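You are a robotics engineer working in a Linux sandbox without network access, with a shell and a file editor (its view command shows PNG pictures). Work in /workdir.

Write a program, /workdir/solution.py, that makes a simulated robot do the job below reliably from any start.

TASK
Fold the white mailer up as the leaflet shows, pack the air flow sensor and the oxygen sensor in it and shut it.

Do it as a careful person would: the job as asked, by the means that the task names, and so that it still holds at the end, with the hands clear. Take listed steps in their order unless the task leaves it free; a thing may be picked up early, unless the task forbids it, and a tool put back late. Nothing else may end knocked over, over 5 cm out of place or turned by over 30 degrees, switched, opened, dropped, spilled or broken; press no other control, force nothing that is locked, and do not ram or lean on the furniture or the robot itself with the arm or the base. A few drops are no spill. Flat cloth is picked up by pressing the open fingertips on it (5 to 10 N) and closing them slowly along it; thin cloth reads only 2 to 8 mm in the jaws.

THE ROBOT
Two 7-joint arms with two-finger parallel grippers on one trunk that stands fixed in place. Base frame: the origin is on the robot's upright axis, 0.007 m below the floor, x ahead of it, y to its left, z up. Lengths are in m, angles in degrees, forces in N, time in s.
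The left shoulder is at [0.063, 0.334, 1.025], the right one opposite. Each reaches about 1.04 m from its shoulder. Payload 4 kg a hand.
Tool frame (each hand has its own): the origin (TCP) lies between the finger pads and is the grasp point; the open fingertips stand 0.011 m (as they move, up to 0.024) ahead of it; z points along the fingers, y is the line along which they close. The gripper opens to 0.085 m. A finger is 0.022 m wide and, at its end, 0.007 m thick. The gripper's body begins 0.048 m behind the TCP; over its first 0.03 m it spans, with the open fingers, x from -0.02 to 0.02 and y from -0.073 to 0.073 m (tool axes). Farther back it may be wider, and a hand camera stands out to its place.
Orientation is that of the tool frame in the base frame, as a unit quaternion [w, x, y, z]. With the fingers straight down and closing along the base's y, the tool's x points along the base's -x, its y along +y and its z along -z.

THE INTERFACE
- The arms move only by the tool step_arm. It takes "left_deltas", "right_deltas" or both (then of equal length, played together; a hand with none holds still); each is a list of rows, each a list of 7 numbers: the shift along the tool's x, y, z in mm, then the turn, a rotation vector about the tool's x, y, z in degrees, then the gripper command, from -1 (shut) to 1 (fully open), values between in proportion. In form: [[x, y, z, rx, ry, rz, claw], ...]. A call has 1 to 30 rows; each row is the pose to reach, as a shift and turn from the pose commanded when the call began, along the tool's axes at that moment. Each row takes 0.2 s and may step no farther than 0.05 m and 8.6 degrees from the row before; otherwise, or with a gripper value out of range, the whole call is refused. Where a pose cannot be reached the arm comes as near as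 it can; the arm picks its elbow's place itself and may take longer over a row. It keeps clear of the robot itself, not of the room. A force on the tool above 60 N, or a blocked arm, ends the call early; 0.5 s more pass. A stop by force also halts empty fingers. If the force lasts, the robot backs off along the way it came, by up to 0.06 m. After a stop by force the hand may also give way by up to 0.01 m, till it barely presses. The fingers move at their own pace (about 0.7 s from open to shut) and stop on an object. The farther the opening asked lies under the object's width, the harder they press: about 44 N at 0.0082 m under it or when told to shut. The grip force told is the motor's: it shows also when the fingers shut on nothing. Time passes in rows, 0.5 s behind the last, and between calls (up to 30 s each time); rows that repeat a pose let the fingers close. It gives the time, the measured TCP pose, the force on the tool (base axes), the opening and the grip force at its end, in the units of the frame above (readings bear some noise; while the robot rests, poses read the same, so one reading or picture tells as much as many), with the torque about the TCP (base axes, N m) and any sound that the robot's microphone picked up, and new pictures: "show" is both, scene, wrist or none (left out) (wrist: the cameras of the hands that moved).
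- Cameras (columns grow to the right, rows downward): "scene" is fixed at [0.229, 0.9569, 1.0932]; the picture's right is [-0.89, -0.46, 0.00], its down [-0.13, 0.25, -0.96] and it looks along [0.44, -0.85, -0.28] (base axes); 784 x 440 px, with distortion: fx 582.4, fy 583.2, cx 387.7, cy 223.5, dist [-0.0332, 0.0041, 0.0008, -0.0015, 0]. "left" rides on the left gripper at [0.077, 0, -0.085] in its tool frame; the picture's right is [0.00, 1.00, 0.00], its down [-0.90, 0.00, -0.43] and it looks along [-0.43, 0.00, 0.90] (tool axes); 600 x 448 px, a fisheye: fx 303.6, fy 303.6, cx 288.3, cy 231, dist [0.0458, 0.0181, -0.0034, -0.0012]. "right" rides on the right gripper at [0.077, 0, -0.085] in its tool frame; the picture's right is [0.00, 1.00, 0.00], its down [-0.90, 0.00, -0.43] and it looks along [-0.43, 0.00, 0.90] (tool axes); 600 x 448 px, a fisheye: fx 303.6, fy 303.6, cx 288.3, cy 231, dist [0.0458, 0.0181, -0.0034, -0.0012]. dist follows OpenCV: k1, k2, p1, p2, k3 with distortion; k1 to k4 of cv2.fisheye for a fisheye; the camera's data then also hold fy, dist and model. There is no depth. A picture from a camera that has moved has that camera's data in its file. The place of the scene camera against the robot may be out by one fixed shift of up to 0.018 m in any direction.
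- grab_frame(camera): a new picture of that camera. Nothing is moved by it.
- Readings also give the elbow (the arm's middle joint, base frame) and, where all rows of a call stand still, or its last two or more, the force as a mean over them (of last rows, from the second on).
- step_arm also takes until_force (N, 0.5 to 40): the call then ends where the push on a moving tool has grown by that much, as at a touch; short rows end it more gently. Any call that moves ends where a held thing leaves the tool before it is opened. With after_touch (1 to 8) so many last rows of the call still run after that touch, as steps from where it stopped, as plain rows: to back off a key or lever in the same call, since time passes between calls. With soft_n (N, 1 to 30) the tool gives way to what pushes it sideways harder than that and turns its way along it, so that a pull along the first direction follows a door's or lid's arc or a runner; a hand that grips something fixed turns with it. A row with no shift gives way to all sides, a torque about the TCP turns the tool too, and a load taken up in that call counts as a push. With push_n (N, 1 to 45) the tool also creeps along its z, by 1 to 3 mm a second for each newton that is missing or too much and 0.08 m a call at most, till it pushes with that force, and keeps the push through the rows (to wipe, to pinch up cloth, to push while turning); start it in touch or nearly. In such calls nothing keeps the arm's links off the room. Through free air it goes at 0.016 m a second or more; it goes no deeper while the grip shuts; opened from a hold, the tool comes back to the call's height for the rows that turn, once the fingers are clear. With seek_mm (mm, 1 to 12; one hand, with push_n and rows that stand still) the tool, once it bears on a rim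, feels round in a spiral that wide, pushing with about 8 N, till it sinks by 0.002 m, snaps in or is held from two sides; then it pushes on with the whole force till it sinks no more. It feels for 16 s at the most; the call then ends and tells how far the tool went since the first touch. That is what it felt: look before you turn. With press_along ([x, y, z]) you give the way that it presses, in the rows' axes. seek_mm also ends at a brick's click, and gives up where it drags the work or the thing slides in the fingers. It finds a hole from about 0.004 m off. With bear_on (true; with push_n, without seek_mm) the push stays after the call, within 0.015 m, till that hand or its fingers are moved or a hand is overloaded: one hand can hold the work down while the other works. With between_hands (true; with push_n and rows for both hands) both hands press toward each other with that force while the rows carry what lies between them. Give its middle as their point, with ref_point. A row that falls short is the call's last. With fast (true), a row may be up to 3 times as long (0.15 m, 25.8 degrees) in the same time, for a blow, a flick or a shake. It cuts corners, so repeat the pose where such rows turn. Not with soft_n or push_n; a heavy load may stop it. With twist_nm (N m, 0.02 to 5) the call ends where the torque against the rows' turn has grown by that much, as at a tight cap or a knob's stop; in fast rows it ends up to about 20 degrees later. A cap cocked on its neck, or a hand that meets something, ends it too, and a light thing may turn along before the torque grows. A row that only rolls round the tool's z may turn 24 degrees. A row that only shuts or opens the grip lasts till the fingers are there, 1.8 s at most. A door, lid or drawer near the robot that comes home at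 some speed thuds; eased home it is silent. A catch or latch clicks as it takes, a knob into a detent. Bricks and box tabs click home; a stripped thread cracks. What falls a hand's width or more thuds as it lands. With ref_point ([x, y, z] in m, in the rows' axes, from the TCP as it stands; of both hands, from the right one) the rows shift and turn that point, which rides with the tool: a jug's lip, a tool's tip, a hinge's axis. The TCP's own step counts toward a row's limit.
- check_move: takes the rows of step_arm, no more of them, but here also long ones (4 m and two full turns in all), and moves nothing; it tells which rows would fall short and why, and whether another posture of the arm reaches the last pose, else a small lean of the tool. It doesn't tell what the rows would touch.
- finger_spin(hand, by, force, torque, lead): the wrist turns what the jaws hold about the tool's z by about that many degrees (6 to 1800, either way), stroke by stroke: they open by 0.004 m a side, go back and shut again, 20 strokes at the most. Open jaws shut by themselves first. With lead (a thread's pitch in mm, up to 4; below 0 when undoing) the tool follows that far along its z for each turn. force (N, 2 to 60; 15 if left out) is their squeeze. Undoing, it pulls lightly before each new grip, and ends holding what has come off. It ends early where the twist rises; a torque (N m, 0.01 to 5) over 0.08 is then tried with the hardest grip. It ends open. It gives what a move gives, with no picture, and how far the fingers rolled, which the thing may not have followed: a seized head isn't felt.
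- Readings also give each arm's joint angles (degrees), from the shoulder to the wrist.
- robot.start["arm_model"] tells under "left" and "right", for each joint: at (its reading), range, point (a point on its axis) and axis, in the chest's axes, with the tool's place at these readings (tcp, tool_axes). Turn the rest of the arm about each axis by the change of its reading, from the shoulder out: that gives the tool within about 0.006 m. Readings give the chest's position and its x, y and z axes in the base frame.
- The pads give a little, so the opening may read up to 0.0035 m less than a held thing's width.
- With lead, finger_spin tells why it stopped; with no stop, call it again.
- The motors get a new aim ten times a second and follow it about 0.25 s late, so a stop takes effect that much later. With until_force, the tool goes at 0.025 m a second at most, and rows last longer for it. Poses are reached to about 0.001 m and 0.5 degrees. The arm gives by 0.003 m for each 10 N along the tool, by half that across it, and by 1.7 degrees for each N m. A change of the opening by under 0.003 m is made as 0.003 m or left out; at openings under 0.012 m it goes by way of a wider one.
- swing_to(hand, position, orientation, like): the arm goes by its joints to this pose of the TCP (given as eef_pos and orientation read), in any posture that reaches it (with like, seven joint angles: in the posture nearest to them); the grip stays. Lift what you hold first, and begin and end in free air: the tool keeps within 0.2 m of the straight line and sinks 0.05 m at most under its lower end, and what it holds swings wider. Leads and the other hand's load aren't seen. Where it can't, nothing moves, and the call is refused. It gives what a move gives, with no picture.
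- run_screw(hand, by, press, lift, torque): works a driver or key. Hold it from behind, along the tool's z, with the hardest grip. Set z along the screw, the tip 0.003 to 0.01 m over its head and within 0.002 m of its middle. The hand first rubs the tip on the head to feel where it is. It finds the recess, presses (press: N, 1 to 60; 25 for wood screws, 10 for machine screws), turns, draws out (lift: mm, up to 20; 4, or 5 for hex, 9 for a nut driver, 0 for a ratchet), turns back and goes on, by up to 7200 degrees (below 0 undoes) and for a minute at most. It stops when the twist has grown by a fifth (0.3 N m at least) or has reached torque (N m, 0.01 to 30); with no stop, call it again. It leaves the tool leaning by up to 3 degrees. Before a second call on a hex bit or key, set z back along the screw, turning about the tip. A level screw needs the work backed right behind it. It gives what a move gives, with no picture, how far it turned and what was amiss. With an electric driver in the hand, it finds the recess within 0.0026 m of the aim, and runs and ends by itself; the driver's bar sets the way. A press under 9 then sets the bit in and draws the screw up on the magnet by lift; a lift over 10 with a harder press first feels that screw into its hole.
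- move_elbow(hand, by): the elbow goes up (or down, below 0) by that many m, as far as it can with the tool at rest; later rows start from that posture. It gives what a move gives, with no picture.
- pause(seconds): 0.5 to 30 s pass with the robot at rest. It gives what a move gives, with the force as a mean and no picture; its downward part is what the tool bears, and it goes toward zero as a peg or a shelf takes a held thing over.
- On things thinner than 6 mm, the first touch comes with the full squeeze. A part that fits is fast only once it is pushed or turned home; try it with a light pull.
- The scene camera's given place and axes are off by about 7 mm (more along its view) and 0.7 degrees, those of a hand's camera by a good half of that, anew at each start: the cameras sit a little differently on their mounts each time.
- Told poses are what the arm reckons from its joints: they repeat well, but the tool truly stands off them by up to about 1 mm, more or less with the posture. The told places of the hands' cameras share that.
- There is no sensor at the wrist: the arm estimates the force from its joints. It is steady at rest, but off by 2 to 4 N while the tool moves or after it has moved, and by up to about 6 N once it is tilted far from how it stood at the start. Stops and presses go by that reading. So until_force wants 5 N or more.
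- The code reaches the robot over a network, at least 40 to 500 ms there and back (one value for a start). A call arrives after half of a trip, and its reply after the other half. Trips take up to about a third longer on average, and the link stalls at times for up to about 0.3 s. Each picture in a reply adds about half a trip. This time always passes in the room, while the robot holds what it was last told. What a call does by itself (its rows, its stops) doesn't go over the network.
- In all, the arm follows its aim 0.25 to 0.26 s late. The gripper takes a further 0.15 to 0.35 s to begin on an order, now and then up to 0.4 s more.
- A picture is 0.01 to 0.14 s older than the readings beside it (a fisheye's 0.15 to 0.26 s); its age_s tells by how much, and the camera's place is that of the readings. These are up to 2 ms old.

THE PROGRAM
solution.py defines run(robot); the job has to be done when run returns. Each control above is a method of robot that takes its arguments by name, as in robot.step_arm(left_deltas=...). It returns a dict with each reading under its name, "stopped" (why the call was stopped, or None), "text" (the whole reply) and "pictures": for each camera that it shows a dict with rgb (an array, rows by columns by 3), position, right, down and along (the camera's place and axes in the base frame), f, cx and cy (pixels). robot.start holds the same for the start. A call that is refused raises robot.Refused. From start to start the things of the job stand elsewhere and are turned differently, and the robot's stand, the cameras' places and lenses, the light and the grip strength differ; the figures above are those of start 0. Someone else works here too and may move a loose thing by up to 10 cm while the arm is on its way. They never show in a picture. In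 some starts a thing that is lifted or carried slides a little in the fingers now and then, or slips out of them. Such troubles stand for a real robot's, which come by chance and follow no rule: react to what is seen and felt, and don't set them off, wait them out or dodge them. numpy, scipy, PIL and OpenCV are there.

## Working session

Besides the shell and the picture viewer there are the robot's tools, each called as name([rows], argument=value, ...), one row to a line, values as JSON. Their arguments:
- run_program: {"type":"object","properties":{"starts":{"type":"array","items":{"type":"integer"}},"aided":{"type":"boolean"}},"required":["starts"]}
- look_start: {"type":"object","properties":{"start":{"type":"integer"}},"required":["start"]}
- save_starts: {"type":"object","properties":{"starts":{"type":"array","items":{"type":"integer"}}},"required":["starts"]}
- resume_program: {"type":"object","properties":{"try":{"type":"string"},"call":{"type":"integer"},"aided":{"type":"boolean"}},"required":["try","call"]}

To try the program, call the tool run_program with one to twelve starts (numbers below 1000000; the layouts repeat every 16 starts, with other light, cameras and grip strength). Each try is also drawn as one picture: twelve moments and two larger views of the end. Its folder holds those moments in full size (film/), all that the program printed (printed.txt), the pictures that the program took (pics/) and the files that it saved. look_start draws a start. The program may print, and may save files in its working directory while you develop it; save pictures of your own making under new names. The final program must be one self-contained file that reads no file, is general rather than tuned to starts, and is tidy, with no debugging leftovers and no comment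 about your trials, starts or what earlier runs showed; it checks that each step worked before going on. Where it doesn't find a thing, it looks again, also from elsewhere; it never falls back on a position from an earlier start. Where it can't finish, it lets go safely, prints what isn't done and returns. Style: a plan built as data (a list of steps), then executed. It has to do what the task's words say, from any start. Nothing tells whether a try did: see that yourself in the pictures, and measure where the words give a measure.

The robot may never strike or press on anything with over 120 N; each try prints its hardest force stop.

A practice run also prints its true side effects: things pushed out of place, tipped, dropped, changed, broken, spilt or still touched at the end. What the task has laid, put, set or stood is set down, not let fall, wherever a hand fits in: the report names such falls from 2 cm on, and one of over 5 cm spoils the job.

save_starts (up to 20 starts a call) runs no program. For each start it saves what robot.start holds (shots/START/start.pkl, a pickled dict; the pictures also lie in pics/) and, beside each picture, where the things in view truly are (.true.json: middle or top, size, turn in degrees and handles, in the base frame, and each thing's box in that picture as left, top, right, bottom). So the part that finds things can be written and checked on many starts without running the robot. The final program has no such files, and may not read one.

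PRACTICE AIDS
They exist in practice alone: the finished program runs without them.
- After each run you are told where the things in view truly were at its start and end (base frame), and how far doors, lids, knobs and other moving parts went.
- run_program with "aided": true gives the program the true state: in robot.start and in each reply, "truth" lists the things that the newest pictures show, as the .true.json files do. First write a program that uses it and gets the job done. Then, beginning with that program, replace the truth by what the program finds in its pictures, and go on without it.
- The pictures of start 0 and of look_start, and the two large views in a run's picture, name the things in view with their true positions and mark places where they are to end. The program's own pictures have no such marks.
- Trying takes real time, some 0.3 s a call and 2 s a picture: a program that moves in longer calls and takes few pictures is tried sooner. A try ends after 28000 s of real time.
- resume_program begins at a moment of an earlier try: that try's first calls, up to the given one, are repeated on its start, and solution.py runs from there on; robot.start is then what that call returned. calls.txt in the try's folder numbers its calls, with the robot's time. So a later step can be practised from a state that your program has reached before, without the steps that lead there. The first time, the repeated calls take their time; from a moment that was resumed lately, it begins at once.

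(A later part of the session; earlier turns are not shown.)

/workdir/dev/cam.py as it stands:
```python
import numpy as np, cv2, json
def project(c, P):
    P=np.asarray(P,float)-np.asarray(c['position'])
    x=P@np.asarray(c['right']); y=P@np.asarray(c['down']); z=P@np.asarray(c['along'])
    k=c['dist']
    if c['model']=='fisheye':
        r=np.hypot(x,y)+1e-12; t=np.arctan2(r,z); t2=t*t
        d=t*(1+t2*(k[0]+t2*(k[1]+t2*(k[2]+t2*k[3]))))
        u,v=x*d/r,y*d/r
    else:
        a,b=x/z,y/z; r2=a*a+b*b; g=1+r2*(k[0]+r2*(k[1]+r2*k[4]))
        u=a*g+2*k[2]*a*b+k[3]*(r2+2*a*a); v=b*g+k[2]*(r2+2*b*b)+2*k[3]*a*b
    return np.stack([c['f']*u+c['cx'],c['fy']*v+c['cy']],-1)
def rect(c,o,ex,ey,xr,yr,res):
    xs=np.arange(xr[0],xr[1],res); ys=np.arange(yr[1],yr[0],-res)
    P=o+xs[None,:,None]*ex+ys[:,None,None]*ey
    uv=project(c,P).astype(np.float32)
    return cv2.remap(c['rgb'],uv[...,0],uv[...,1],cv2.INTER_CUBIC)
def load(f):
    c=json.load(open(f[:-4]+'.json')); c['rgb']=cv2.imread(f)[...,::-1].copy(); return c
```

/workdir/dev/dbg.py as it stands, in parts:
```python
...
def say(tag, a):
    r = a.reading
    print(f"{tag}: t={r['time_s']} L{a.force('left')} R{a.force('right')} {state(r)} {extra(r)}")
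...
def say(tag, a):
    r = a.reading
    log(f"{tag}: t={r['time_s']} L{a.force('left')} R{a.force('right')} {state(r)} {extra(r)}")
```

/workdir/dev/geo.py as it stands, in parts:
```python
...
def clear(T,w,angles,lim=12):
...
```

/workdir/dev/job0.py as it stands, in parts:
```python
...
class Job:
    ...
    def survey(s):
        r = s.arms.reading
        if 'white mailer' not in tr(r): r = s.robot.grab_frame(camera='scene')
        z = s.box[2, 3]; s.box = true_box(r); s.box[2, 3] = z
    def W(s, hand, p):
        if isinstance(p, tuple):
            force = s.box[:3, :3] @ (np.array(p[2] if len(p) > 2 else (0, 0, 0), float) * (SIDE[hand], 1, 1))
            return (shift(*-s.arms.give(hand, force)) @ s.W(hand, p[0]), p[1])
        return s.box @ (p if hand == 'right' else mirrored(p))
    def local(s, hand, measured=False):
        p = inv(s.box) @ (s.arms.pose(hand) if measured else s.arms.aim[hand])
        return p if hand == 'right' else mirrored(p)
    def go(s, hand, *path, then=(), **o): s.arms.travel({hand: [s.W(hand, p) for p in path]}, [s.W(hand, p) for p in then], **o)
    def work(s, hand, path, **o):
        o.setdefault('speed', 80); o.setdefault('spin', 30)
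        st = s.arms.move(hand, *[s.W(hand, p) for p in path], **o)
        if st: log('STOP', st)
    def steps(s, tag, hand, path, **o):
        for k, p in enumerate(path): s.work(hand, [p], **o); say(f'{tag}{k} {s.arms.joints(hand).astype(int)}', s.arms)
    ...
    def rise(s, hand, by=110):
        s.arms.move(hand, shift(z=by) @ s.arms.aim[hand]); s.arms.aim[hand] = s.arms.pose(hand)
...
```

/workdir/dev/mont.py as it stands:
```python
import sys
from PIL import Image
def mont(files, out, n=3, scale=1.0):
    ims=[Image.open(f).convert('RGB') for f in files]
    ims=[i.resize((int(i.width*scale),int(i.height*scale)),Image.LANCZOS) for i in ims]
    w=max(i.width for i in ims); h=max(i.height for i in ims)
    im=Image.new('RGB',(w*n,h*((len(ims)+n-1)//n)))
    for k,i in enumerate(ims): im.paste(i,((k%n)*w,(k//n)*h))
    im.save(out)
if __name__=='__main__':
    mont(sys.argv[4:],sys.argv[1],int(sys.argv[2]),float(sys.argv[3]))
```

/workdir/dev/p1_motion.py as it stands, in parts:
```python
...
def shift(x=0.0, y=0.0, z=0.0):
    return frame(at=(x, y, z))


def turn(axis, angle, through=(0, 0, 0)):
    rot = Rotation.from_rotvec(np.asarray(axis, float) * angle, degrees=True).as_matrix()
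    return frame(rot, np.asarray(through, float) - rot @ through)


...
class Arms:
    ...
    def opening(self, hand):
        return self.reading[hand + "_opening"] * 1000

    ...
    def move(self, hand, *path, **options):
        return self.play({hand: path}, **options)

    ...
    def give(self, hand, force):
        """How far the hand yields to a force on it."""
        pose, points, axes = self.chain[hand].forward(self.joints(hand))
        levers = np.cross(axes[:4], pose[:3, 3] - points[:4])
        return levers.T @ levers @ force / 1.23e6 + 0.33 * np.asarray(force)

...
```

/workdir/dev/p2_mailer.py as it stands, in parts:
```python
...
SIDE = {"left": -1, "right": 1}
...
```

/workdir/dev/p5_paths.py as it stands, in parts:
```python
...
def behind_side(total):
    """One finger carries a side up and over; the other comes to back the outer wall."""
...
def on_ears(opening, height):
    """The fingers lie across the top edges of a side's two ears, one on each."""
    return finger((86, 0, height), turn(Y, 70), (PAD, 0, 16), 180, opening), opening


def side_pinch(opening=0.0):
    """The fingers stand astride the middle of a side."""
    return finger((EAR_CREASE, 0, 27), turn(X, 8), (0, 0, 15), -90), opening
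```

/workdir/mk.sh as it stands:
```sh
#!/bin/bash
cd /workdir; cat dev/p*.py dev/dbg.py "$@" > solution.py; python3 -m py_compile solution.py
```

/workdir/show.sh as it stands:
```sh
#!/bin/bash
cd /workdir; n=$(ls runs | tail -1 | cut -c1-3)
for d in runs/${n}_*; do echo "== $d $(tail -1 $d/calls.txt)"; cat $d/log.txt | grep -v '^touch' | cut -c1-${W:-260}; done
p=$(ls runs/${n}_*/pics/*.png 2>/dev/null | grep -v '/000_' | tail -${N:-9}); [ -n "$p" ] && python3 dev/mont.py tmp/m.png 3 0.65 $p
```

resume_program(try="018_start9", call=73, aided=true)

```text
start 9: the program ran to its end; ended at 238 s after 36 calls; force stops 0; side effects: return box right front ear is still touched; return box right back ear is still touched; return box left inner is still touched; picture: runs/019_start9/film.png
truly, at the start (base frame, m): white mailer middle [0.604, -0.086, 0.744], turned -96.0 degrees; air flow sensor middle [0.765, -0.347, 0.752], turned -22.0 degrees; white mailer inside top [0.608, -0.087, 0.746], turned -96.0 degrees; oxygen sensor middle [0.649, 0.308, 0.754], turned 1.0 degrees; white mailer right inner wall middle [0.585, -0.262, 0.744], turned to -0.0 degrees (shut 90.0, open 0.0); white mailer right wall top middle [0.589, -0.23, 0.744], turned to -0.0 degrees (shut 90.0, open 0.0); white mailer right outer wall middle [0.592, -0.198, 0.744], turned to -0.0 degrees (shut 90.0, open 0.0); white mailer right front ear middle [0.515, -0.18, 0.744], turned to -0.0 degrees (shut 90.0, open 0.0); white mailer right back ear middle [0.672, -0.196, 0.744], turned to 0.0 degrees (shut 90.0, open 0.0); white mailer front wall middle [0.524, -0.078, 0.744], turned to 0.0 degrees (shut 90.0, open 0.0); white mailer right lid wing middle [0.753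, -0.195, 0.744], turned to 0.0 degrees (shut 90.0, open 0.0); white mailer back wall middle [0.684, -0.095, 0.744], turned to -0.0 degrees (shut 90.0, open 0.0); white mailer lid middle [0.763, -0.103, 0.744], turned to -0.0 degrees (shut 90.0, open 0.0); white mailer left inner wall middle [0.622, 0.089, 0.744], turned to -0.0 degrees (shut 90.0, open 0.0); white mailer left front ear middle [0.536, 0.024, 0.744], turned to -0.0 degrees (shut 90.0, open 0.0); white mailer left wall top middle [0.619, 0.058, 0.744], turned to -0.0 degrees (shut 90.0, open 0.0)
truly, at the end (base frame, m): white mailer middle [0.532, 0.009, 0.745], turned -92.0 degrees; air flow sensor middle [0.765, -0.347, 0.752], turned -22.0 degrees; white mailer inside top [0.536, 0.009, 0.746], turned -92.0 degrees; oxygen sensor middle [0.649, 0.308, 0.754], turned 1.0 degrees; white mailer left inner wall middle [0.534, 0.079, 0.78], turned to 114.5 degrees (shut 90.0, open 0.0); white mailer left wall top middle [0.534, 0.09, 0.805], turned to 47.6 degrees (shut 90.0, open 0.0); white mailer left outer wall middle [0.534, 0.093, 0.774], turned to 89.7 degrees (shut 90.0, open 0.0); white mailer left front ear middle [0.501, 0.091, 0.775], turned to 89.4 degrees (shut 90.0, open 0.0); white mailer right front ear middle [0.496, -0.07, 0.776], turned to 89.3 degrees (shut 90.0, open 0.0); white mailer right back ear middle [0.565, -0.072, 0.777], turned to 89.4 degrees (shut 90.0, open 0.0); white mailer right outer wall middle [0.528, -0.103, 0.746], turned to 0.8 degrees (shut 90.0, open 0.0); white mailer left back ear middle [0.57, 0.088, 0.776], turned to 89.4 degrees (shut 90.0, open 0.0); white mailer right wall top middle [0.527, -0.136, 0.747], turned to 1.3 degrees (shut 90.0, open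 0.0); white mailer front wall middle [0.476, 0.011, 0.773], turned to 81.0 degrees (shut 90.0, open 0.0); white mailer back wall middle [0.59, 0.007, 0.773], turned to 77.1 degrees (shut 90.0, open 0.0); white mailer right inner wall middle [0.526, -0.167, 0.748], turned to 1.3 degrees (shut 90.0, open 0.0)
truly, parts that move: white mailer right inner wall turns from 90 (shut) to 0 (open) degrees: -0 at the start, -0 to 1.7 on the way, 1.3 at the end; white mailer right wall top turns from 90 (shut) to 0 (open) degrees: -0 at the start, -0.2 to 2.1 on the way, 1.3 at the end; white mailer right outer wall turns from 90 (shut) to 0 (open) degrees: -0 at the start, -0.1 to 4.6 on the way, 0.8 at the end; white mailer right front ear turns from 90 (shut) to 0 (open) degrees: -0 at the start, -0.1 to 137.2 on the way, 89.3 at the end; white mailer right back ear turns from 90 (shut) to 0 (open) degrees: 0 at the start, -1.1 to 134.8 on the way, 89.4 at the end; white mailer front wall turns from 90 (shut) to 0 (open) degrees: 0 at the start, 0 to 87 on the way, 81 at the end; white mailer right lid wing turns from 90 (shut) to 0 (open) degrees: 0 at the start, 0 to 0.8 on the way, 0.7 at the end; white mailer back wall turns from 90 (shut) to 0 (open) degrees: -0 at the start, -0 to 83.2 on the way, 77.1 at the end
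```

```bash
cd /workdir && N=15 ./show.sh
```

```text
== runs/019_start9 109 237.8 s step_arm
draw0 [-40  84 -59  95 -11  36 114]: t=194.5 L[-1.8  1.5  4.8] R[-1.3  0.4 -1.2] box [531.8   9.1 744.4] -91.3 t0 F=80 B=75 eLF=80 eRF=80 eLB=77 eRB=79 wL=1 wR=1 
draw1 [-40  84 -59  95 -11  36 114]: t=195.9 L[-1.2  0.5  4.3] R[-1.2  0.4 -1.2] box [531.8   9.  744.4] -91.3 t0 F=83 eLF=78 eRF=80 eLB=76 eRB=79 lid=1 wL=1 wR=1 
draw2 [-40  84 -59  95 -10  36 114]: t=197.5 L[-0.7  0.5  3.8] R[-1.2  0.3 -1.2] box [531.8   9.  744.7] -91.3 t0 F=85 eLF=78 eRF=80 eLB=75 eRB=79 lid=1 wL=1 wR=1 
draw3 [-40  85 -59  95 -10  36 115]: t=198.9 L[-0.9  1.3  2.3] R[-1.3  0.2 -1.2] box [531.7   8.9 744.3] -91.2 t0 F=87 eLF=77 eRF=80 eLB=74 eRB=79 lid=1 wL=1 wR=1 
draw4 [-40  84 -59  95 -10  36 114]: t=200.4 L[-1.6  0.8  2. ] R[-1.2  0.4 -1.2] box [531.5   9.  744.4] -91.2 t0 F=85 B=80 eLF=76 eRF=80 eLB=73 eRB=79 lid=1 wL=1 wR=1 
draw5 [-40  84 -59  95 -10  36 114]: t=201.8 L[-0.7  0.7  2.4] R[-1.2  0.3 -1.1] box [531.    9.  744.5] -91.1 t0 B=77 eLF=75 eRF=80 eLB=69 eRB=79 lid=1 wL=1 wR=1 
pinch 3.2: t=205.1 L[-0.7  1.   2.5] R[-0.5 -1.2  0.4] box [530.7   9.2 744.8] -91.0 t0 F=81 B=77 eLF=75 eRF=89 eLB=69 eRB=88 wL=1 
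off: t=206.0 L[ 1.   1.1 -0.6] R[-1.3  0.7  0. ] box [531.2   9.8 744.8] -91.3 t0 F=81 B=77 eLF=75 eRF=89 eLB=69 eRB=89 wL=1 wR=1 
tilt: t=207.2 L[0.8 0.2 2.2] R[-0.3  0.5 -3.2] box [531.1   5.8 761.6] -91.2 t8 F=81 B=77 eLF=74 eRF=89 eLB=69 eRB=89 Ro=4 Rt=2 Ri=2 wL=1 
under: t=215.1 L[-0.8  0.4 -0.5] R[ 0.   0.3 -1.2] box [531.8   4.3 762.6] -92.0 t9 F=81 B=77 eLF=64 eRF=89 eRB=89 Ro=5 Rt=2 Ri=2 lid=1 wR=1 
down: t=216.2 L[-0.6  0.9 -1.9] R[-1.   0.9  0.2] box [532.    9.1 744.9] -91.6 t0 F=81 B=77 eLF=64 eRF=89 eRB=89 Lo=13 Lt=7 Li=6 Ro=1 Rt=1 Ri=1 wR=1 
up0 [-52  86 -79  98  42  49 157]: t=217.3 L[ 0.   1.2 -4.4] R[-1.  -0.5  0.1] box [531.7   9.1 744.9] -91.9 t0 F=81 B=77 eLF=64 eRF=90 eRB=90 Lo=23 Lt=8 Li=7 Ro=1 Rt=1 Ri=1 wR=1 
up1 [-49  83 -81  99  41  48 153]: t=218.6 L[-1.3  2.1  0.1] R[-0.7 -0.1 -0.3] box [531.8   8.9 744.9] -91.9 t0 F=81 B=77 eLF=76 eRF=90 eRB=90 Lo=42 Lt=8 Li=8 Ro=1 Rt=1 Ri=1 wR=1 
up2 [-46  81 -81 100  40  45 149]: t=219.9 L[-0.1  2.7 -0.2] R[-0.9  0.1 -0.5] box [531.6   8.4 744.9] -91.8 t0 F=81 B=77 eLF=84 eRF=90 eRB=90 Lo=66 Lt=8 Li=7 Ro=1 Rt=1 Ri=1 wR=1 
up3 [-39  76 -77 100  42  41 142]: t=221.2 L[-1.7  2.6  0.2] R[-0.6 -1.4 -0.1] box [532.1   8.2 744.9] -91.9 t0 F=81 B=77 eLF=90 eRF=90 eLB=90 eRB=90 Lo=90 Lt=8 Li=7 Ro=1 Rt=1 wL=1 
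over0 [-35  71 -74 101  43  40 137]: t=222.1 L[-0.4  2.5  0.3] R[-1.2 -0.7  0.3] box [531.7   8.3 744.9] -91.6 t0 F=81 B=77 eLF=94 eRF=90 eLB=93 eRB=90 Lo=91 Lt=21 Li=13 Ro=1 Rt=1 wL=1 
over1 [-29  67 -72 100  44  40 133]: t=223.5 L[-0.8  2.   0.6] R[-1.5 -0.6 -0.1] box [531.8   8.4 744.9] -91.8 t0 F=81 B=77 eLF=94 eRF=90 eLB=93 eRB=90 Lo=91 Lt=42 Li=12 Ro=1 Rt=1 wL=1 
over2 [-21  61 -66  97  46  44 126]: t=225.1 L[0.8 2.1 1.2] R[ 0.3 -1.3 -0.4] box [532.2   7.6 744.8] -92.0 t0 F=81 B=77 eLF=91 eRF=90 eLB=95 eRB=90 Lo=90 Lt=61 Li=12 Ro=1 Rt=1 wL=1 
over3 [-16  59 -63  95  47  47 123]: t=226.0 L[0.5 0.6 2.7] R[ 0.3 -0.8  0.2] box [532.2   8.1 744.9] -92.0 t0 F=81 B=77 eLF=90 eRF=90 eLB=95 eRB=90 Lo=90 Lt=66 Li=28 Ro=1 Rt=1 wL=1 
over4 [-14  60 -61  95  48  46 122]: t=227.4 L[0.5 0.4 2.7] R[-1.1  1.4 -0.2] box [532.1   8.4 744.9] -92.0 t0 F=81 B=77 eLF=90 eRF=90 eLB=96 eRB=90 Lo=90 Lt=68 Li=48 Ro=1 Rt=1 Ri=1 
over5 [-13  60 -59  95  49  46 121]: t=228.8 L[1.1 1.1 3.8] R[-1.4  0.4 -1. ] box [532.2   8.1 744.9] -92.0 t0 F=81 B=77 eLF=90 eRF=90 eLB=94 eRB=90 Lo=90 Lt=67 Li=72 Ro=1 Rt=1 Ri=1 
over6 [ -8  58 -56  93  49  51 118]: t=230.2 L[-0.1 -0.1  4.2] R[-0.7  0.1  2. ] box [532.2   8.5 745.1] -92.0 t0 F=81 B=77 eLF=89 eRF=90 eLB=91 eRB=90 Lo=90 Lt=64 Li=90 Ro=1 Rt=1 Ri=1 
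over7 [ -5  57 -54  91  50  54 117]: t=231.6 L[-0.9 -1.1  4.5] R[-1.2  1.  -0.2] box [531.9   8.7 744.8] -91.9 t0 F=81 B=77 eLF=89 eRF=90 eLB=89 eRB=90 Lo=89 Lt=61 Li=102 Ro=1 Rt=1 Ri=1 
over8 [ -2  57 -53  90  50  57 116]: t=233.0 L[-1.7  0.2  5.7] R[-1.3  0.8  0.3] box [531.8   8.5 744.7] -91.9 t0 F=81 B=77 eLF=89 eRF=90 eLB=90 eRB=90 Lo=90 Lt=59 Li=112 Ro=1 Rt=1 Ri=1 
over9 [  0  57 -52  88  50  59 115]: t=234.6 L[-1.  -0.4  5.6] R[0.1 1.5 1.1] box [531.8   8.7 744.8] -91.9 t0 F=81 B=77 eLF=90 eRF=90 eLB=90 eRB=90 Lo=90 Lt=57 Li=121 Ro=1 Rt=1 Ri=1 
squeeze 9.1: t=235.9 L[-0.4 -0.5  5.5] R[0.5 0.4 1.6] box [531.8   8.7 745.1] -91.9 t0 F=81 B=77 eLF=90 eRF=89 eLB=90 eRB=90 Lo=90 Lt=57 Li=122 Ro=1 Rt=1 Ri=1 
open: t=237.8 L[-0.5 -1.9  2.5] R[-1.4  1.5  0.7] box [531.5   9.3 745. ] -91.8 t0 F=81 B=77 eLF=89 eRF=89 eLB=89 eRB=89 Lo=90 Lt=48 Li=115 Ro=1 Rt=1 Ri=1 
```

View /workdir/tmp/m.png

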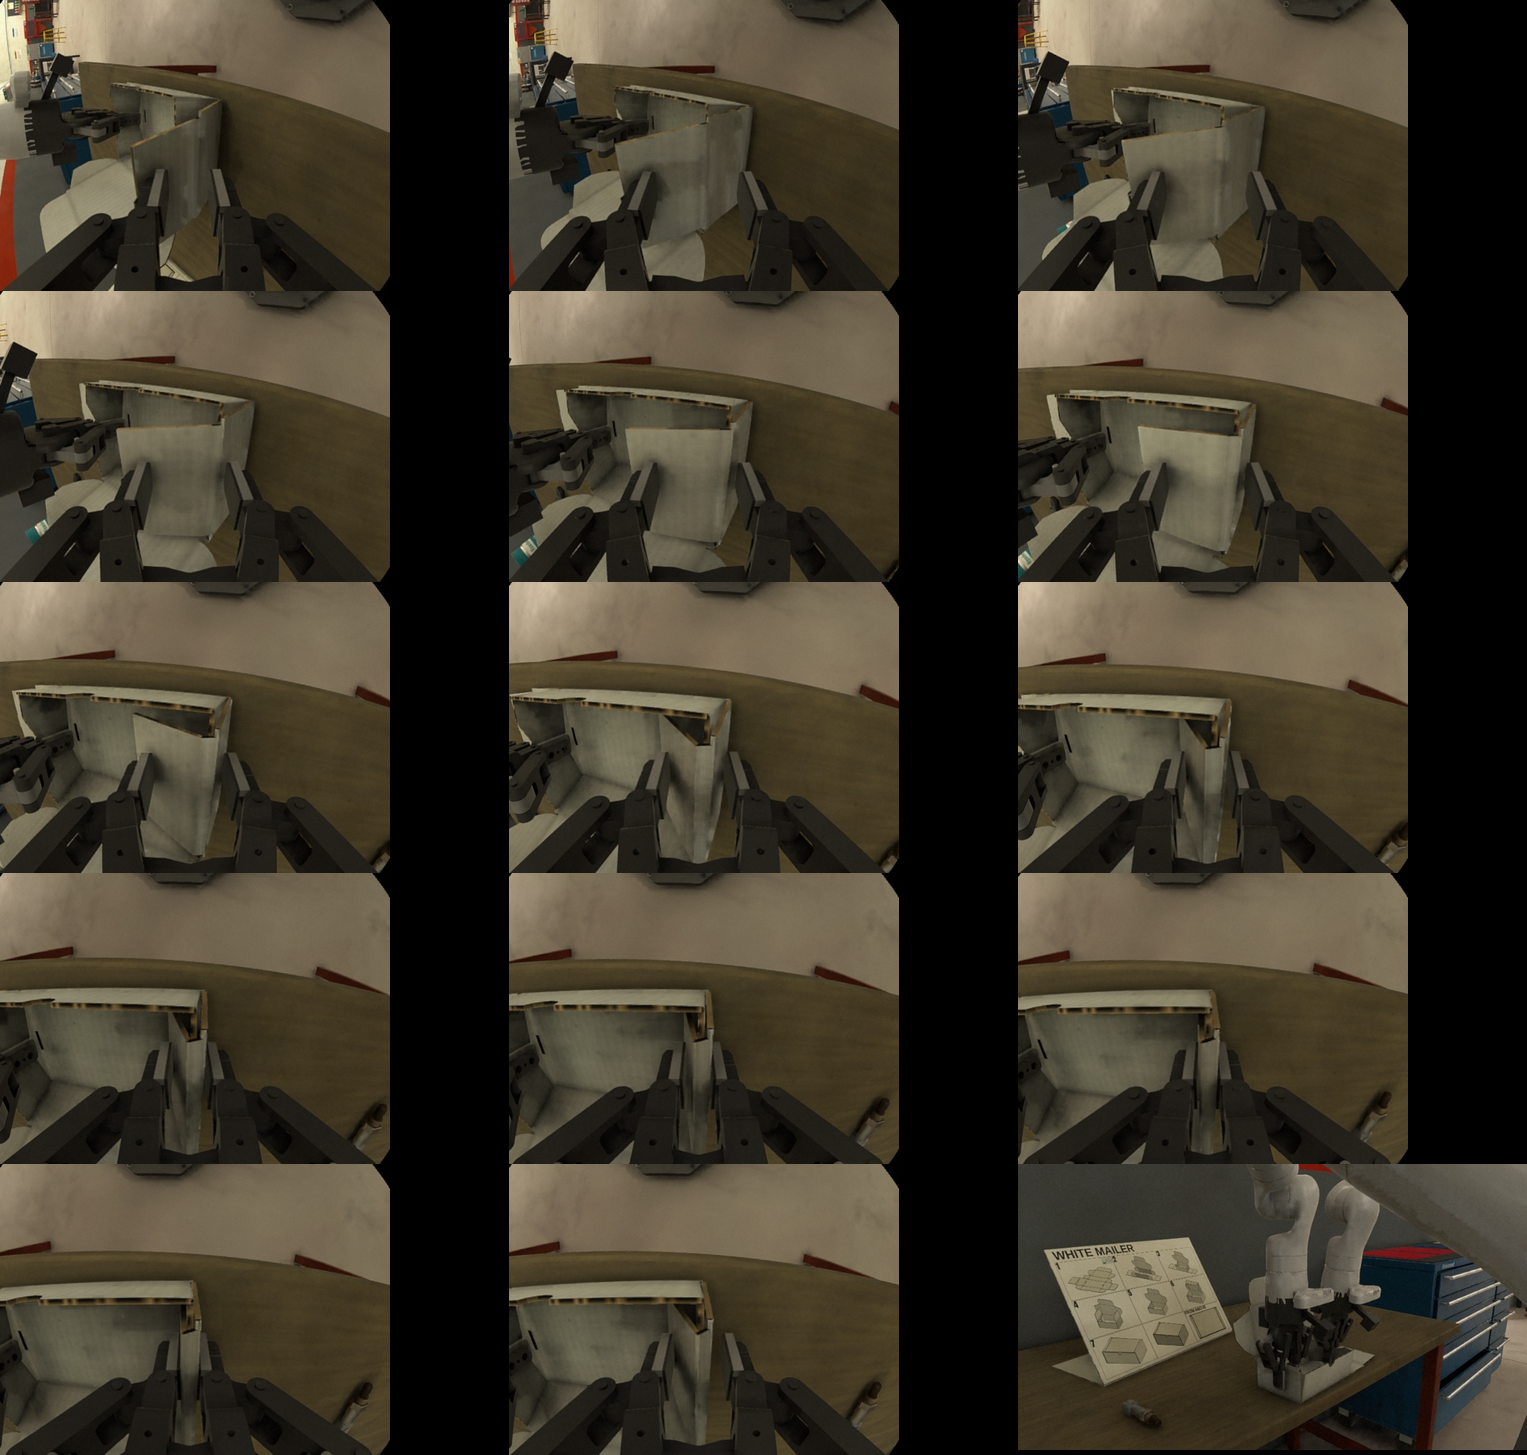

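```bash
cd /workdir && cat > dev/e1.py <<'EOF'
def run(robot):
    j = Job(robot); a = j.arms; R, L = 'right', 'left'
    j.go(L, shift(120, 0, 60) @ j.local(L))
    j.rise(R, 110); j.survey()
    P = shift(z=6) @ side_pinch()[0]
    j.go(R, (shift(z=70) @ P, 40), show='wrist'); say('above', a)
    j.work(R, [P]); j.work(R, [(P, 2.0)], show='wrist'); say(f'pinch {a.opening(R)} {a.reading["right_grasp_force"]}', a)
    for dz in (5, 10, 14, 18, 22, 26):
        j.work(R, [(P, 2.0)], ) if 0 else a.move(R, shift(*-a.give(R, Z) / a.give(R, Z)[2] * dz) @ j.W(R, P) if 0 else j.W(R, shift(z=-dz) @ P), show='both', speed=30)
        sunk = (P - j.local(R, True))[2, 3]
        say(f'push {dz} sunk {sunk:.1f}', a)
        if sunk > 12: break
    P = j.local(R, True)
    j.work(R, [(P, 0)], show='both'); say('relax', a)
    j.work(R, [shift(z=5) @ turn(Y, 10, (100, 0, 0)) @ P]); say('tilt', a)
    path = [behind_side(t) for t in range(20, 271, 10)]
    p0 = path[0][0]
    j.go(L, (shift(40, 0, 60) @ p0, 0), shift(40, 0, 0) @ p0, then=path); j.work(L, [p0]); say('under', a)
    j.work(R, [P]); say('down', a)
    j.work(L, path[1:12])
    j.steps('over', L, [behind_side(t) for t in (150, 170, 190, 210, 230, 250, 270)], show='wrist')
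    P, w = behind_side(270)
    j.work(L, [(P, 7)], show='wrist'); say(f'squeeze {a.opening(L)}', a)
    j.work(L, [(P, 30)], show='both'); say('open', a)
EOF
./mk.sh dev/job0.py dev/e1.py
```

```text
(no output)
```

resume_program(try="018_start9", call=73, aided=true)

```text
start 9: the program ran to its end; ended at 226 s after 26 calls; force stops 4, the hardest at 77 N; side effects: return box right front ear is still touched; return box right back ear is still touched; return box left side is still touched; return box left roll is still touched; return box left inner is still touched; picture: runs/020_start9/film.png
truly, at the start (base frame, m): white mailer middle [0.604, -0.086, 0.744], turned -96.0 degrees; air flow sensor middle [0.765, -0.347, 0.752], turned -22.0 degrees; white mailer inside top [0.608, -0.087, 0.746], turned -96.0 degrees; oxygen sensor middle [0.649, 0.308, 0.754], turned 1.0 degrees; white mailer right inner wall middle [0.585, -0.262, 0.744], turned to -0.0 degrees (shut 90.0, open 0.0); white mailer right wall top middle [0.589, -0.23, 0.744], turned to -0.0 degrees (shut 90.0, open 0.0); white mailer right outer wall middle [0.592, -0.198, 0.744], turned to -0.0 degrees (shut 90.0, open 0.0); white mailer right front ear middle [0.515, -0.18, 0.744], turned to -0.0 degrees (shut 90.0, open 0.0); white mailer right back ear middle [0.672, -0.196, 0.744], turned to 0.0 degrees (shut 90.0, open 0.0); white mailer front wall middle [0.524, -0.078, 0.744], turned to 0.0 degrees (shut 90.0, open 0.0); white mailer right lid wing middle [0.753, -0.195, 0.744], turned to 0.0 degrees (shut 90.0, open 0.0); white mailer back wall middle [0.684, -0.095, 0.744], turned to -0.0 degrees (shut 90.0, open 0.0); white mailer lid middle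 [0.763, -0.103, 0.744], turned to -0.0 degrees (shut 90.0, open 0.0); white mailer left inner wall middle [0.622, 0.089, 0.744], turned to -0.0 degrees (shut 90.0, open 0.0); white mailer left front ear middle [0.536, 0.024, 0.744], turned to -0.0 degrees (shut 90.0, open 0.0); white mailer left wall top middle [0.619, 0.058, 0.744], turned to -0.0 degrees (shut 90.0, open 0.0)
truly, at the end (base frame, m): white mailer middle [0.549, 0.009, 0.744], turned -95.0 degrees; air flow sensor middle [0.765, -0.347, 0.752], turned -22.0 degrees; white mailer inside top [0.552, 0.008, 0.746], turned -95.0 degrees; oxygen sensor middle [0.649, 0.308, 0.754], turned 1.0 degrees; white mailer left wall top middle [0.555, 0.084, 0.806], turned to -8.3 degrees (shut 90.0, open 0.0); white mailer right front ear middle [0.504, -0.069, 0.777], turned to 86.9 degrees (shut 90.0, open 0.0); white mailer left inner wall middle [0.553, 0.06, 0.795], turned to 120.7 degrees (shut 90.0, open 0.0); white mailer left front ear middle [0.514, 0.079, 0.776], turned to 124.3 degrees (shut 90.0, open 0.0); white mailer right back ear middle [0.58, -0.075, 0.778], turned to 88.4 degrees (shut 90.0, open 0.0); white mailer right outer wall middle [0.538, -0.104, 0.745], turned to 0.9 degrees (shut 90.0, open 0.0); white mailer left outer wall middle [0.556, 0.088, 0.773], turned to 97.6 degrees (shut 90.0, open 0.0); white mailer right wall top middle [0.535, -0.136, 0.746], turned to 1.3 degrees (shut 90.0, open 0.0); white mailer front wall middle [0.489, 0.014, 0.772], turned to 74.2 degrees (shut 90.0, open 0.0); white mailer left back ear middle [0.596, 0.073, 0.777], turned to 118.9 degrees (shut 90.0, open 0.0); white mailer right inner wall middle [0.532, -0.167, 0.747], turned to 1.3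 degrees (shut 90.0, open 0.0); white mailer back wall middle [0.609, 0.003, 0.772], turned to 71.2 degrees (shut 90.0, open 0.0)
truly, parts that move: white mailer right inner wall turns from 90 (shut) to 0 (open) degrees: -0 at the start, -0 to 1.4 on the way, 1.3 at the end; white mailer right wall top turns from 90 (shut) to 0 (open) degrees: -0 at the start, -0.2 to 1.7 on the way, 1.3 at the end; white mailer right outer wall turns from 90 (shut) to 0 (open) degrees: -0 at the start, -0 to 4 on the way, 0.9 at the end; white mailer right front ear turns from 90 (shut) to 0 (open) degrees: -0 at the start, -0 to 86.9 on the way, 86.9 at the end; white mailer right back ear turns from 90 (shut) to 0 (open) degrees: 0 at the start, 0 to 88.4 on the way, 88.4 at the end; white mailer front wall turns from 90 (shut) to 0 (open) degrees: 0 at the start, 0 to 77.1 on the way, 74.2 at the end; white mailer right lid wing turns from 90 (shut) to 0 (open) degrees: 0 at the start, 0 to 0.7 on the way, 0.7 at the end; white mailer back wall turns from 90 (shut) to 0 (open) degrees: -0 at the start, -0 to 74.1 on the way, 71.2 at the end
```

```bash
cd /workdir && N=15 ./show.sh
```

```text
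== runs/020_start9 99 226.2 s step_arm
above: t=189.6 L[-1.2  1.  -2.5] R[-1.4  1.   0. ] box [531.7   9.2 744.6] -91.3 t0 F=75 B=73 eLF=80 eRF=80 eRB=79 lid=1 wR=1 tuck=1 
pinch 3.2 88.6: t=193.3 L[-1.2  0.9 -2.4] R[-1.5 -0.5 -0.1] box [533.9  16.3 744.7] -92.7 t0 F=75 B=72 eLF=80 eRF=81 eLB=78 eRB=82 lid=1 wR=1 
push 5 sunk 0.7: t=194.2 L[-1.4  0.8 -2.4] R[-1.8 -0.7  8.4] box [534.3  16.4 744.4] -92.9 t0 F=75 B=72 eLF=80 eRF=81 eLB=78 eRB=82 lid=1 wR=1 
push 10 sunk 0.7: t=195.1 L[-1.4  0.8 -2.4] R[-4.2 -2.6 17.6] box [534.3  16.4 744.4] -92.9 t0 F=75 B=72 eLF=80 eRF=81 eLB=78 eRB=82 lid=1 wR=1 
push 14 sunk 0.7: t=196.1 L[-1.2  0.8 -2.5] R[-6.2 -4.2 24.8] box [534.3  16.4 744.4] -92.9 t0 F=75 B=72 eLF=80 eRF=81 eLB=78 eRB=82 lid=1 wR=1 
push 18 sunk 1.1: t=197.4 L[-1.1  1.  -2.4] R[-14.1 -10.   55.9] box [534.6  16.5 744.6] -93.0 t0 F=75 B=73 eLF=80 eRF=80 eLB=78 eRB=81 lid=1 wR=1 
push 22 sunk 1.3: t=199.5 L[-1.1 -0.1 -1.8] R[-5.6 -6.6 38.5] box [539.2  18.3 744.5] -93.7 t0 F=76 B=73 eLF=80 eRF=79 eLB=78 eRB=80 lid=1 wR=1 
push 26 sunk 2.5: t=201.0 L[-0.3  0.2 -1.8] R[-1.8 -0.1  2.8] box [541.7  19.8 744.7] -94.2 t0 F=77 B=74 eLF=80 eRF=77 eLB=78 eRB=78 lid=1 wR=1 stops so far: 1, the hardest at 66 N | stopped in row 4 (right hand): the force on the tool passed its limit at 66 N
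relax: t=201.9 L[ 0.   0.4 -1.8] R[-1.4  0.8  1.8] box [541.7  19.2 744.7] -94.3 t0 F=77 B=74 eLF=80 eRF=77 eLB=78 eRB=78 lid=1 wR=1 stops so far: 1, the hardest at 66 N
tilt: t=203.1 L[-0.2  0.  -1.9] R[-0.1 -0.5 -0.3] box [541.6  14.8 762.4] -95.4 t10 F=77 B=74 eLF=80 eRF=77 eLB=78 eRB=78 Ro=4 Rt=2 Ri=1 lid=1 wR=1 stops so far: 1, the hardest at 66 N
under: t=208.4 L[-1.8  3.  -1.9] R[-1.3  0.1 -0.5] box [542.5  15.4 766.8] -95.2 t10 F=77 B=74 eLF=80 eRF=77 eRB=79 Ro=4 Rt=2 Ri=1 wR=1 stops so far: 1, the hardest at 66 N
down: t=209.5 L[-1.9  2.3 -2.7] R[-1.1 -1.5  1.5] box [543.1  18.8 745.5] -95.6 t1 F=77 B=74 eLF=80 eRF=78 eRB=80 Lo=14 Lt=8 Li=7 Ro=1 Rt=1 Ri=1 wR=1 stops so far: 1, the hardest at 66 N
over0 [-30  67 -72  99  44  41 133]: t=214.1 L[-0.7  4.1  0.3] R[ 0.  -1.7  1.7] box [543.8  16.5 744.9] -95.9 t1 F=76 eLF=113 eRF=79 eLB=106 eRB=81 Lo=95 Lt=42 Li=13 Ro=1 Rt=1 Ri=1 wR=1 stops so far: 1, the hardest at 66 N
over1 [-21  62 -67  96  45  45 127]: t=215.7 L[-1.1  2.7  4.6] R[-0.7 -2.7  2.6] box [543.8  15.8 744.2] -95.9 t0 F=76 eLF=120 eRF=79 eLB=112 eRB=81 Lo=96 Lt=54 Li=12 Ro=1 Rt=1 Ri=1 wR=1 stops so far: 1, the hardest at 66 N
over2 [-16  59 -63  95  47  48 123]: t=217.1 L[-3.3  4.5 12.4] R[-0.3 -2.9  2.7] box [544.1  15.6 744.2] -96.0 t0 F=76 eLF=144 eRF=79 eLB=133 eRB=81 Lo=99 Lt=65 Li=12 Ro=1 Rt=1 Ri=1 wR=1 stops so far: 1, the hardest at 66 N
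over3 [-15  59 -62  94  47  49 123]: t=218.5 L[-5.1  9.3 22.5] R[-0.1 -4.1  2.8] box [544.9  12.8 744.2] -96.1 t0 F=76 eLF=154 eRF=81 eLB=142 eRB=83 Lo=101 Lt=76 Li=17 Ro=1 Rt=1 Ri=1 wR=1 stops so far: 1, the hardest at 66 N
STOP the left hand fell short
over4 [-14  59 -62  94  48  49 123]: t=219.9 L[-8.3 10.1 38. ] R[ 1.8 -3.2  2.1] box [544.7  12.8 744.2] -96.1 t0 F=75 eLF=157 eRF=82 eLB=141 eRB=84 Lo=102 Lt=58 Li=46 Ro=1 Rt=1 Ri=1 wR=1 stops so far: 1, the hardest at 66 N
STOP stopped in row 2 (left hand): the force on the tool passed its limit at 77 N (the readings are from after the stop); the commanded pose is now the measured one
over5 [-11  57 -60  93  47  52 122]: t=221.0 L[-4.1  3.3 13.2] R[ 1.7 -1.9  1.5] box [546.   11.2 744.5] -95.7 t0 F=75 eLF=136 eRF=83 eLB=128 eRB=85 Lo=99 Lt=49 Li=59 Ro=1 Rt=1 Ri=1 wR=1 stops so far: 2, the hardest at 77 N | stopped in row 2 (left hand): the 
STOP stopped in row 3 (left hand): the force on the tool passed its limit at 67 N (the readings are from after the stop); the commanded pose is now the measured one
over6 [ -6  54 -57  92  49  55 119]: t=222.5 L[-4.   1.7  8.7] R[ 0.  -1.2  3.1] box [547.7   9.5 745.6] -95.5 t1 F=75 B=72 eLF=134 eRF=85 eLB=126 eRB=86 Lo=99 Lt=31 Li=80 Ro=1 Rt=1 Ri=1 stops so far: 3, the hardest at 77 N | stopped in row 3 (left hand): the 
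STOP stopped in row 3 (left hand): the force on the tool passed its limit at 62 N (the readings are from after the stop); the commanded pose is now the measured one
squeeze 17.8: t=224.0 L[-3.9  3.5  8.7] R[ 1.4 -0.9  3.1] box [548.6   8.2 745. ] -95.2 t1 F=74 B=71 eLF=129 eRF=87 eLB=123 eRB=88 Lo=99 Lt=2 Li=110 Ro=1 Rt=1 Ri=1 stops so far: 4, the hardest at 77 N | stopped in row 3 (left hand): the force on the tool passe
STOP the left hand fell short
open: t=226.2 L[ -0.3 -13.2  49.1] R[4.2 0.4 0.8] box [548.5   8.6 744.5] -95.1 t0 F=74 B=71 eLF=124 eRF=87 eLB=119 eRB=88 Lo=98 Lt=-8 Li=121 Ro=1 Rt=1 Ri=1 stops so far: 4, the hardest at 77 N
```

```bash
cd /workdir && for d in runs/00[3-9]_start9 runs/010_start9 runs/017_start9; do echo "== $d"; cat $d/log.txt $d/printed.txt 2>/dev/null | grep -E '(F|B)=1[2-9][0-9]' | cut -c1-200 | head -14; done
```

```text
== runs/003_start9
== runs/004_start9
== runs/005_start9
== runs/006_start9
== runs/007_start9
== runs/008_start9
push150: t=43.1 L[-9.3  6.2 12. ] R[ 5.8 -6.9 33.3] box [0.618, -0.088, 0.744] -95.0 t0 F=135 eLF=-1 eRF=-1 
== runs/009_start9
push130: t=49.6 L[-6.6  0.3  1.1] R[ 5.2 -4.6 35.2] box [0.618, -0.088, 0.744] -95.0 t0 F=131 eLF=-1 eRF=-1 
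wait: t=58.2 L[-6.2  0.2  0.9] R[ 4.9 -4.3 35. ] box [0.618, -0.088, 0.744] -95.0 t0 F=131 eLF=-1 eRF=-1 
push150: t=62.7 L[-12.1   5.1  10.1] R[ 5.1 -4.3 34.7] box [0.618, -0.088, 0.744] -95.0 t0 F=143 eLF=-14 eRF=-14 
push165: t=67.1 L[-18.3  10.2  21.9] R[ 5.8 -4.  34.1] box [0.618, -0.088, 0.744] -95.0 t0 F=149 eLF=-33 eRF=-33 
push180: t=71.6 L[-15.5   9.5  26. ] R[ 5.8 -4.  34.1] box [0.618, -0.088, 0.744] -95.0 t0 F=162 eLF=-79 eRF=-79 
push195: t=76.0 L[-21.6  15.1  40.9] R[ 6.4 -3.9 33.5] box [0.618, -0.088, 0.744] -95.0 t0 F=162 eLF=-79 eRF=-79 
free: t=77.1 L[-3.3  1.5  7.6] R[-2.  -1.1  5.2] box [0.621, -0.088, 0.744] -95.0 t0 F=159 eLF=-71 eRF=-71 stops so far: 1, the hardest at 78 N | stopped in row 2 (left hand): the force on the tool pa
== runs/010_start9
== runs/017_start9
```

```bash
cd /workdir && cat runs/009_start9/log.txt runs/009_start9/printed.txt 2>/dev/null | cut -c1-170 | tail -32; grep -E 'held|free|lid[0-9]' runs/017_start9/log.txt | cut -c1-200
```

```text
push130: t=49.6 L[-6.6  0.3  1.1] R[ 5.2 -4.6 35.2] box [0.618, -0.088, 0.744] -95.0 t0 F=131 eLF=-1 eRF=-1 
[-34.1 -35.5  34.6]
wait: t=58.2 L[-6.2  0.2  0.9] R[ 4.9 -4.3 35. ] box [0.618, -0.088, 0.744] -95.0 t0 F=131 eLF=-1 eRF=-1 
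free: t=60.3 L[ 0.1 -0.6 -0.2] R[ 4.9 -4.3 35.1] box [0.618, -0.088, 0.744] -95.0 t0 F=76 eLF=-1 eRF=-1 
push150: t=62.7 L[-12.1   5.1  10.1] R[ 5.1 -4.3 34.7] box [0.618, -0.088, 0.744] -95.0 t0 F=143 eLF=-14 eRF=-14 
[-33.9 -29.1  28.3]
free: t=64.7 L[-1.  -0.6 -0.4] R[ 4.8 -4.3 35.1] box [0.618, -0.088, 0.744] -95.0 t0 F=79 eLF=-5 eRF=-5 
push165: t=67.1 L[-18.3  10.2  21.9] R[ 5.8 -4.  34.1] box [0.618, -0.088, 0.744] -95.0 t0 F=149 eLF=-33 eRF=-33 
[-33.9 -26.3  24.1]
free: t=69.2 L[-1.3 -0.9  1.1] R[ 4.8 -4.2 35.1] box [0.618, -0.088, 0.744] -95.0 t0 F=85 eLF=-35 eRF=-35 
push180: t=71.6 L[-15.5   9.5  26. ] R[ 5.8 -4.  34.1] box [0.618, -0.088, 0.744] -95.0 t0 F=162 eLF=-79 eRF=-79 
[-34.1 -21.7  16. ]
free: t=73.6 L[-0.8 -0.6 -0.5] R[ 4.5 -4.3 35.4] box [0.618, -0.088, 0.744] -95.0 t0 F=89 eLF=-39 eRF=-39 
push195: t=76.0 L[-21.6  15.1  40.9] R[ 6.4 -3.9 33.5] box [0.618, -0.088, 0.744] -95.0 t0 F=162 eLF=-79 eRF=-79 
[-34.4 -21.9  15.2]
free: t=77.1 L[-3.3  1.5  7.6] R[-2.  -1.1  5.2] box [0.621, -0.088, 0.744] -95.0 t0 F=159 eLF=-71 eRF=-71 stops so far: 1, the hardest at 78 N | stopped in row 2 (left h
lid0 [-20  88 -67  52  10  47  85]: t=62.0 L[-2.  -1.1 34.6] R[-1.6 -1.2 -2.5] box [535.7   7.9 744.3] -91.0 t0 F=79 B=13 eLB=1 Lo=1 Lt=1 lid=9 wR=1 tuck=1 
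lid1 [-23  91 -72  55   8  48  90]: t=63.1 L[-2.   0.1 37.2] R[-1.2  0.6 -3.6] box [535.6   7.9 744.3] -91.0 t0 F=79 B=22 eLB=1 Lo=1 Lt=1 lid=12 wR=1 tuck=1 
lid2 [-27  96 -79  58   5  51  96]: t=64.3 L[-1.8  0.2 37.6] R[-1.8  0.5 -3.6] box [535.6   7.9 744.4] -91.0 t0 F=79 B=38 eLB=1 Lo=1 Lt=1 lid=12 wR=1 tuck=1 
lid3 [-31  96 -80  66   3  50  97]: t=66.3 L[-1.9  0.  37.4] R[-0.6 -0.7 -2.1] box [535.8   8.  744.4] -90.9 t0 F=79 B=54 eLB=1 Lo=1 Lt=1 lid=11 wR=1 tuck=1 
lid4 [-35  94 -80  76   3  45  96]: t=67.5 L[-2.1  0.3 37.5] R[ 0.4 -0.8 -3. ] box [535.7   7.9 744.2] -91.0 t0 F=79 B=70 eLB=1 Lo=1 Lt=1 lid=10 wR=1 tuck=1 
lid5 [-37  92 -80  84   3  41  95]: t=68.7 L[-2.   0.2 37.3] R[-1.3 -0.1 -3.9] box [535.8   8.  744.3] -90.9 t0 F=79 B=81 eLB=1 Lo=1 Lt=1 lid=10 wR=1 tuck=1 
lid0 [-47  95 -76 110   5  23  98]: t=88.7 L[-4.9 -0.9 38.8] R[-1.8 -0.2 -2.1] box [531.8   9.9 744.7] -91.3 t0 F=79 eLB=1 lid=7 wL=1 wR=1 tuck=1 
lid1 [-48  97 -75 112   7  22  99]: t=90.5 L[-5.1 -0.9 38.8] R[-2.4  0.2 -1.6] box [531.8   9.9 744.7] -91.3 t0 F=79 lid=7 wL=1 wR=1 tuck=1 
lid2 [-48  98 -73 114   8  20 100]: t=92.0 L[-5.1 -0.9 39. ] R[-0.9 -0.2 -1.7] box [531.8  10.  744.7] -91.3 t0 F=79 eLB=-1 lid=9 wL=1 wR=1 tuck=1 
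held: t=100.7 L[-5.1 -0.7 38.8] R[-1.5  0.  -1.4] box [531.8  10.  744.7] -91.3 t0 F=79 eLB=-1 lid=9 wL=1 wR=1 tuck=1 
free: t=105.1 L[-4.9 -0.8 38.8] R[-2.5  0.2 -2.6] box [531.9  10.  744.6] -91.1 t0 F=79 B=78 eLB=-1 eRB=-1 lid=1 wL=1 wR=1 tuck=1 
```

```bash
cd /workdir && sed -i 's/finger((86, 0, height), turn(Y, 70), (PAD, 0, 16), 180, opening)/finger((84, 0, height), turn(Y, 80), (PAD, 0, 11), 180, opening)/' dev/p5_paths.py && cat > tmp/a.py <<'EOF'
exec(open('/workdir/dev/geo.py').read())
def A(w,e=79,**k):
    d={'front':w,'back':w}
    for s in SIDE:
        for q in('front','back'): d[f'{s} {q} ear']=e
    d.update(k); return d
for w,o,h in ((74,85,60),(80,73,59),(86,61,58),(92,49,56),(92,40,55)):
    P,_=on_ears(o,h); print(w,clear(P,o,A(w)))
EOF
python3 tmp/a.py; cat > dev/e1.py <<'EOF'
def run(robot):
    j = Job(robot); a = j.arms; R, L = 'right', 'left'
    j.go(L, shift(40, 0, 40) @ j.local(L))
    j.rise(R, 110); j.survey()
    P = side_pinch()[0]
    j.go(R, (shift(z=70) @ P, 40), show='wrist')
    j.go(L, on_ears(85, 85)); j.work(L, [on_ears(85, 66)])
    a.move(L, j.W(L, on_ears(85, 48)), until_force=5, show='both'); say(f'touch {j.local(L)[2,3]-on_ears(85,0)[0][2,3]:.1f}', a)
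    j.steps('draw', L, [on_ears(o, h) for o, h in ((85, 53), (73, 52), (61, 51), (49, 49), (41, 48), (49, 49))], show='both')
    j.work(R, [P]); j.work(R, [(P, 0)], show='wrist'); say(f'pinch {a.opening(R)}', a)
    j.go(L, on_ears(49, 80), show='wrist'); say('off', a)
    j.work(R, [shift(z=3) @ turn(Y, 10, (100, 0, 0)) @ P]); say('tilt', a)
    path = [behind_side(t) for t in range(20, 271, 10)]
    p0 = path[0][0]
    j.go(L, shift(170, 0, 20) @ j.local(L))
    j.go(L, (shift(40, 0, 60) @ p0, 0), shift(40, 0, 0) @ p0, then=path); j.work(L, [p0])
    j.work(R, [P]); say('down', a)
    j.work(L, path[1:12])
    j.steps('over', L, [behind_side(t) for t in (150, 170, 190, 210, 230, 250, 270)], show='wrist')
    P, w = behind_side(270)
    j.work(L, [(P, 7)], show='wrist'); say(f'squeeze {a.opening(L)}', a)
    j.work(L, [(P, 30)], show='both'); say('open', a)
EOF
./mk.sh dev/job0.py dev/e1.py
```

```text
74 right front ear/pad-:-0 right back ear/pad+:-0 right wing/follower+:4
80 right front ear/pad-:-0 right back ear/pad+:-0 right wing/follower+:1
86 right front ear/pad-:0 right back ear/pad+:0 right wing/follower+:0
92 right front ear/pad-:-0 right back ear/pad+:-0 right wing/follower+:-0
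92 right front ear/pad-:-0 right back ear/pad+:-0 right wing/follower+:2
```

resume_program(try="018_start9", call=73, aided=true)

```text
start 9: the program ran to its end; ended at 232 s after 30 calls; force stops 0; side effects: return box right front ear is still touched; return box right back ear is still touched; picture: runs/021_start9/film.png
truly, at the start (base frame, m): white mailer middle [0.604, -0.086, 0.744], turned -96.0 degrees; air flow sensor middle [0.765, -0.347, 0.752], turned -22.0 degrees; white mailer inside top [0.608, -0.087, 0.746], turned -96.0 degrees; oxygen sensor middle [0.649, 0.308, 0.754], turned 1.0 degrees; white mailer right inner wall middle [0.585, -0.262, 0.744], turned to -0.0 degrees (shut 90.0, open 0.0); white mailer right wall top middle [0.589, -0.23, 0.744], turned to -0.0 degrees (shut 90.0, open 0.0); white mailer right outer wall middle [0.592, -0.198, 0.744], turned to -0.0 degrees (shut 90.0, open 0.0); white mailer right front ear middle [0.515, -0.18, 0.744], turned to -0.0 degrees (shut 90.0, open 0.0); white mailer right back ear middle [0.672, -0.196, 0.744], turned to 0.0 degrees (shut 90.0, open 0.0); white mailer front wall middle [0.524, -0.078, 0.744], turned to 0.0 degrees (shut 90.0, open 0.0); white mailer right lid wing middle [0.753, -0.195, 0.744], turned to 0.0 degrees (shut 90.0, open 0.0); white mailer back wall middle [0.684, -0.095, 0.744], turned to -0.0 degrees (shut 90.0, open 0.0); white mailer lid middle [0.763, -0.103, 0.744], turned to -0.0 degrees (shut 90.0, open 0.0); white mailer left inner wall middle [0.622, 0.089, 0.744], turned to -0.0 degrees (shut 90.0, open 0.0); white mailer left front ear middle [0.536, 0.024, 0.744], turned to -0.0 degrees (shut 90.0, open 0.0);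 white mailer left wall top middle [0.619, 0.058, 0.744], turned to -0.0 degrees (shut 90.0, open 0.0)
truly, at the end (base frame, m): white mailer middle [0.534, 0.008, 0.745], turned -91.0 degrees; air flow sensor middle [0.765, -0.347, 0.752], turned -22.0 degrees; white mailer inside top [0.538, 0.008, 0.746], turned -91.0 degrees; oxygen sensor middle [0.649, 0.308, 0.754], turned 1.0 degrees; white mailer left front ear middle [0.508, 0.093, 0.771], turned to 79.8 degrees (shut 90.0, open 0.0); white mailer right front ear middle [0.505, -0.071, 0.771], turned to 89.8 degrees (shut 90.0, open 0.0); white mailer right back ear middle [0.568, -0.073, 0.776], turned to 89.7 degrees (shut 90.0, open 0.0); white mailer right outer wall middle [0.532, -0.104, 0.745], turned to 0.8 degrees (shut 90.0, open 0.0); white mailer left outer wall middle [0.537, 0.121, 0.745], turned to 0.6 degrees (shut 90.0, open 0.0); white mailer left back ear middle [0.573, 0.095, 0.776], turned to 69.6 degrees (shut 90.0, open 0.0); white mailer right wall top middle [0.531, -0.137, 0.745], turned to 1.3 degrees (shut 90.0, open 0.0); white mailer left wall top middle [0.538, 0.153, 0.747], turned to 22.0 degrees (shut 90.0, open 0.0); white mailer front wall middle [0.484, 0.009, 0.773], turned to 92.6 degrees (shut 90.0, open 0.0); white mailer left inner wall middle [0.538, 0.182, 0.758], turned to -0.6 degrees (shut 90.0, open 0.0); white mailer right inner wall middle [0.53, -0.168, 0.747], turned to 1.3 degrees (shut 90.0, open 0.0); white mailer back wall middle [0.592, 0.007, 0.773], turned to 76.9 degrees (shut 90.0, open 0.0)
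truly, parts that move: white mailer right inner wall turns from 90 (shut) to 0 (open) degrees: -0 at the start, -0 to 1.7 on the way, 1.3 at the end; white mailer right wall top turns from 90 (shut) to 0 (open) degrees: -0 at the start, -0.2 to 2 on the way, 1.3 at the end; white mailer right outer wall turns from 90 (shut) to 0 (open) degrees: -0 at the start, -0 to 4.4 on the way, 0.8 at the end; white mailer right front ear turns from 90 (shut) to 0 (open) degrees: -0 at the start, -0 to 90 on the way, 89.8 at the end; white mailer right back ear turns from 90 (shut) to 0 (open) degrees: 0 at the start, 0 to 90 on the way, 89.7 at the end; white mailer front wall turns from 90 (shut) to 0 (open) degrees: 0 at the start, 0 to 92.7 on the way, 92.6 at the end; white mailer right lid wing turns from 90 (shut) to 0 (open) degrees: 0 at the start, 0 to 0.7 on the way, 0.7 at the end; white mailer back wall turns from 90 (shut) to 0 (open) degrees: -0 at the start, -0 to 78.4 on the way, 76.9 at the end
```

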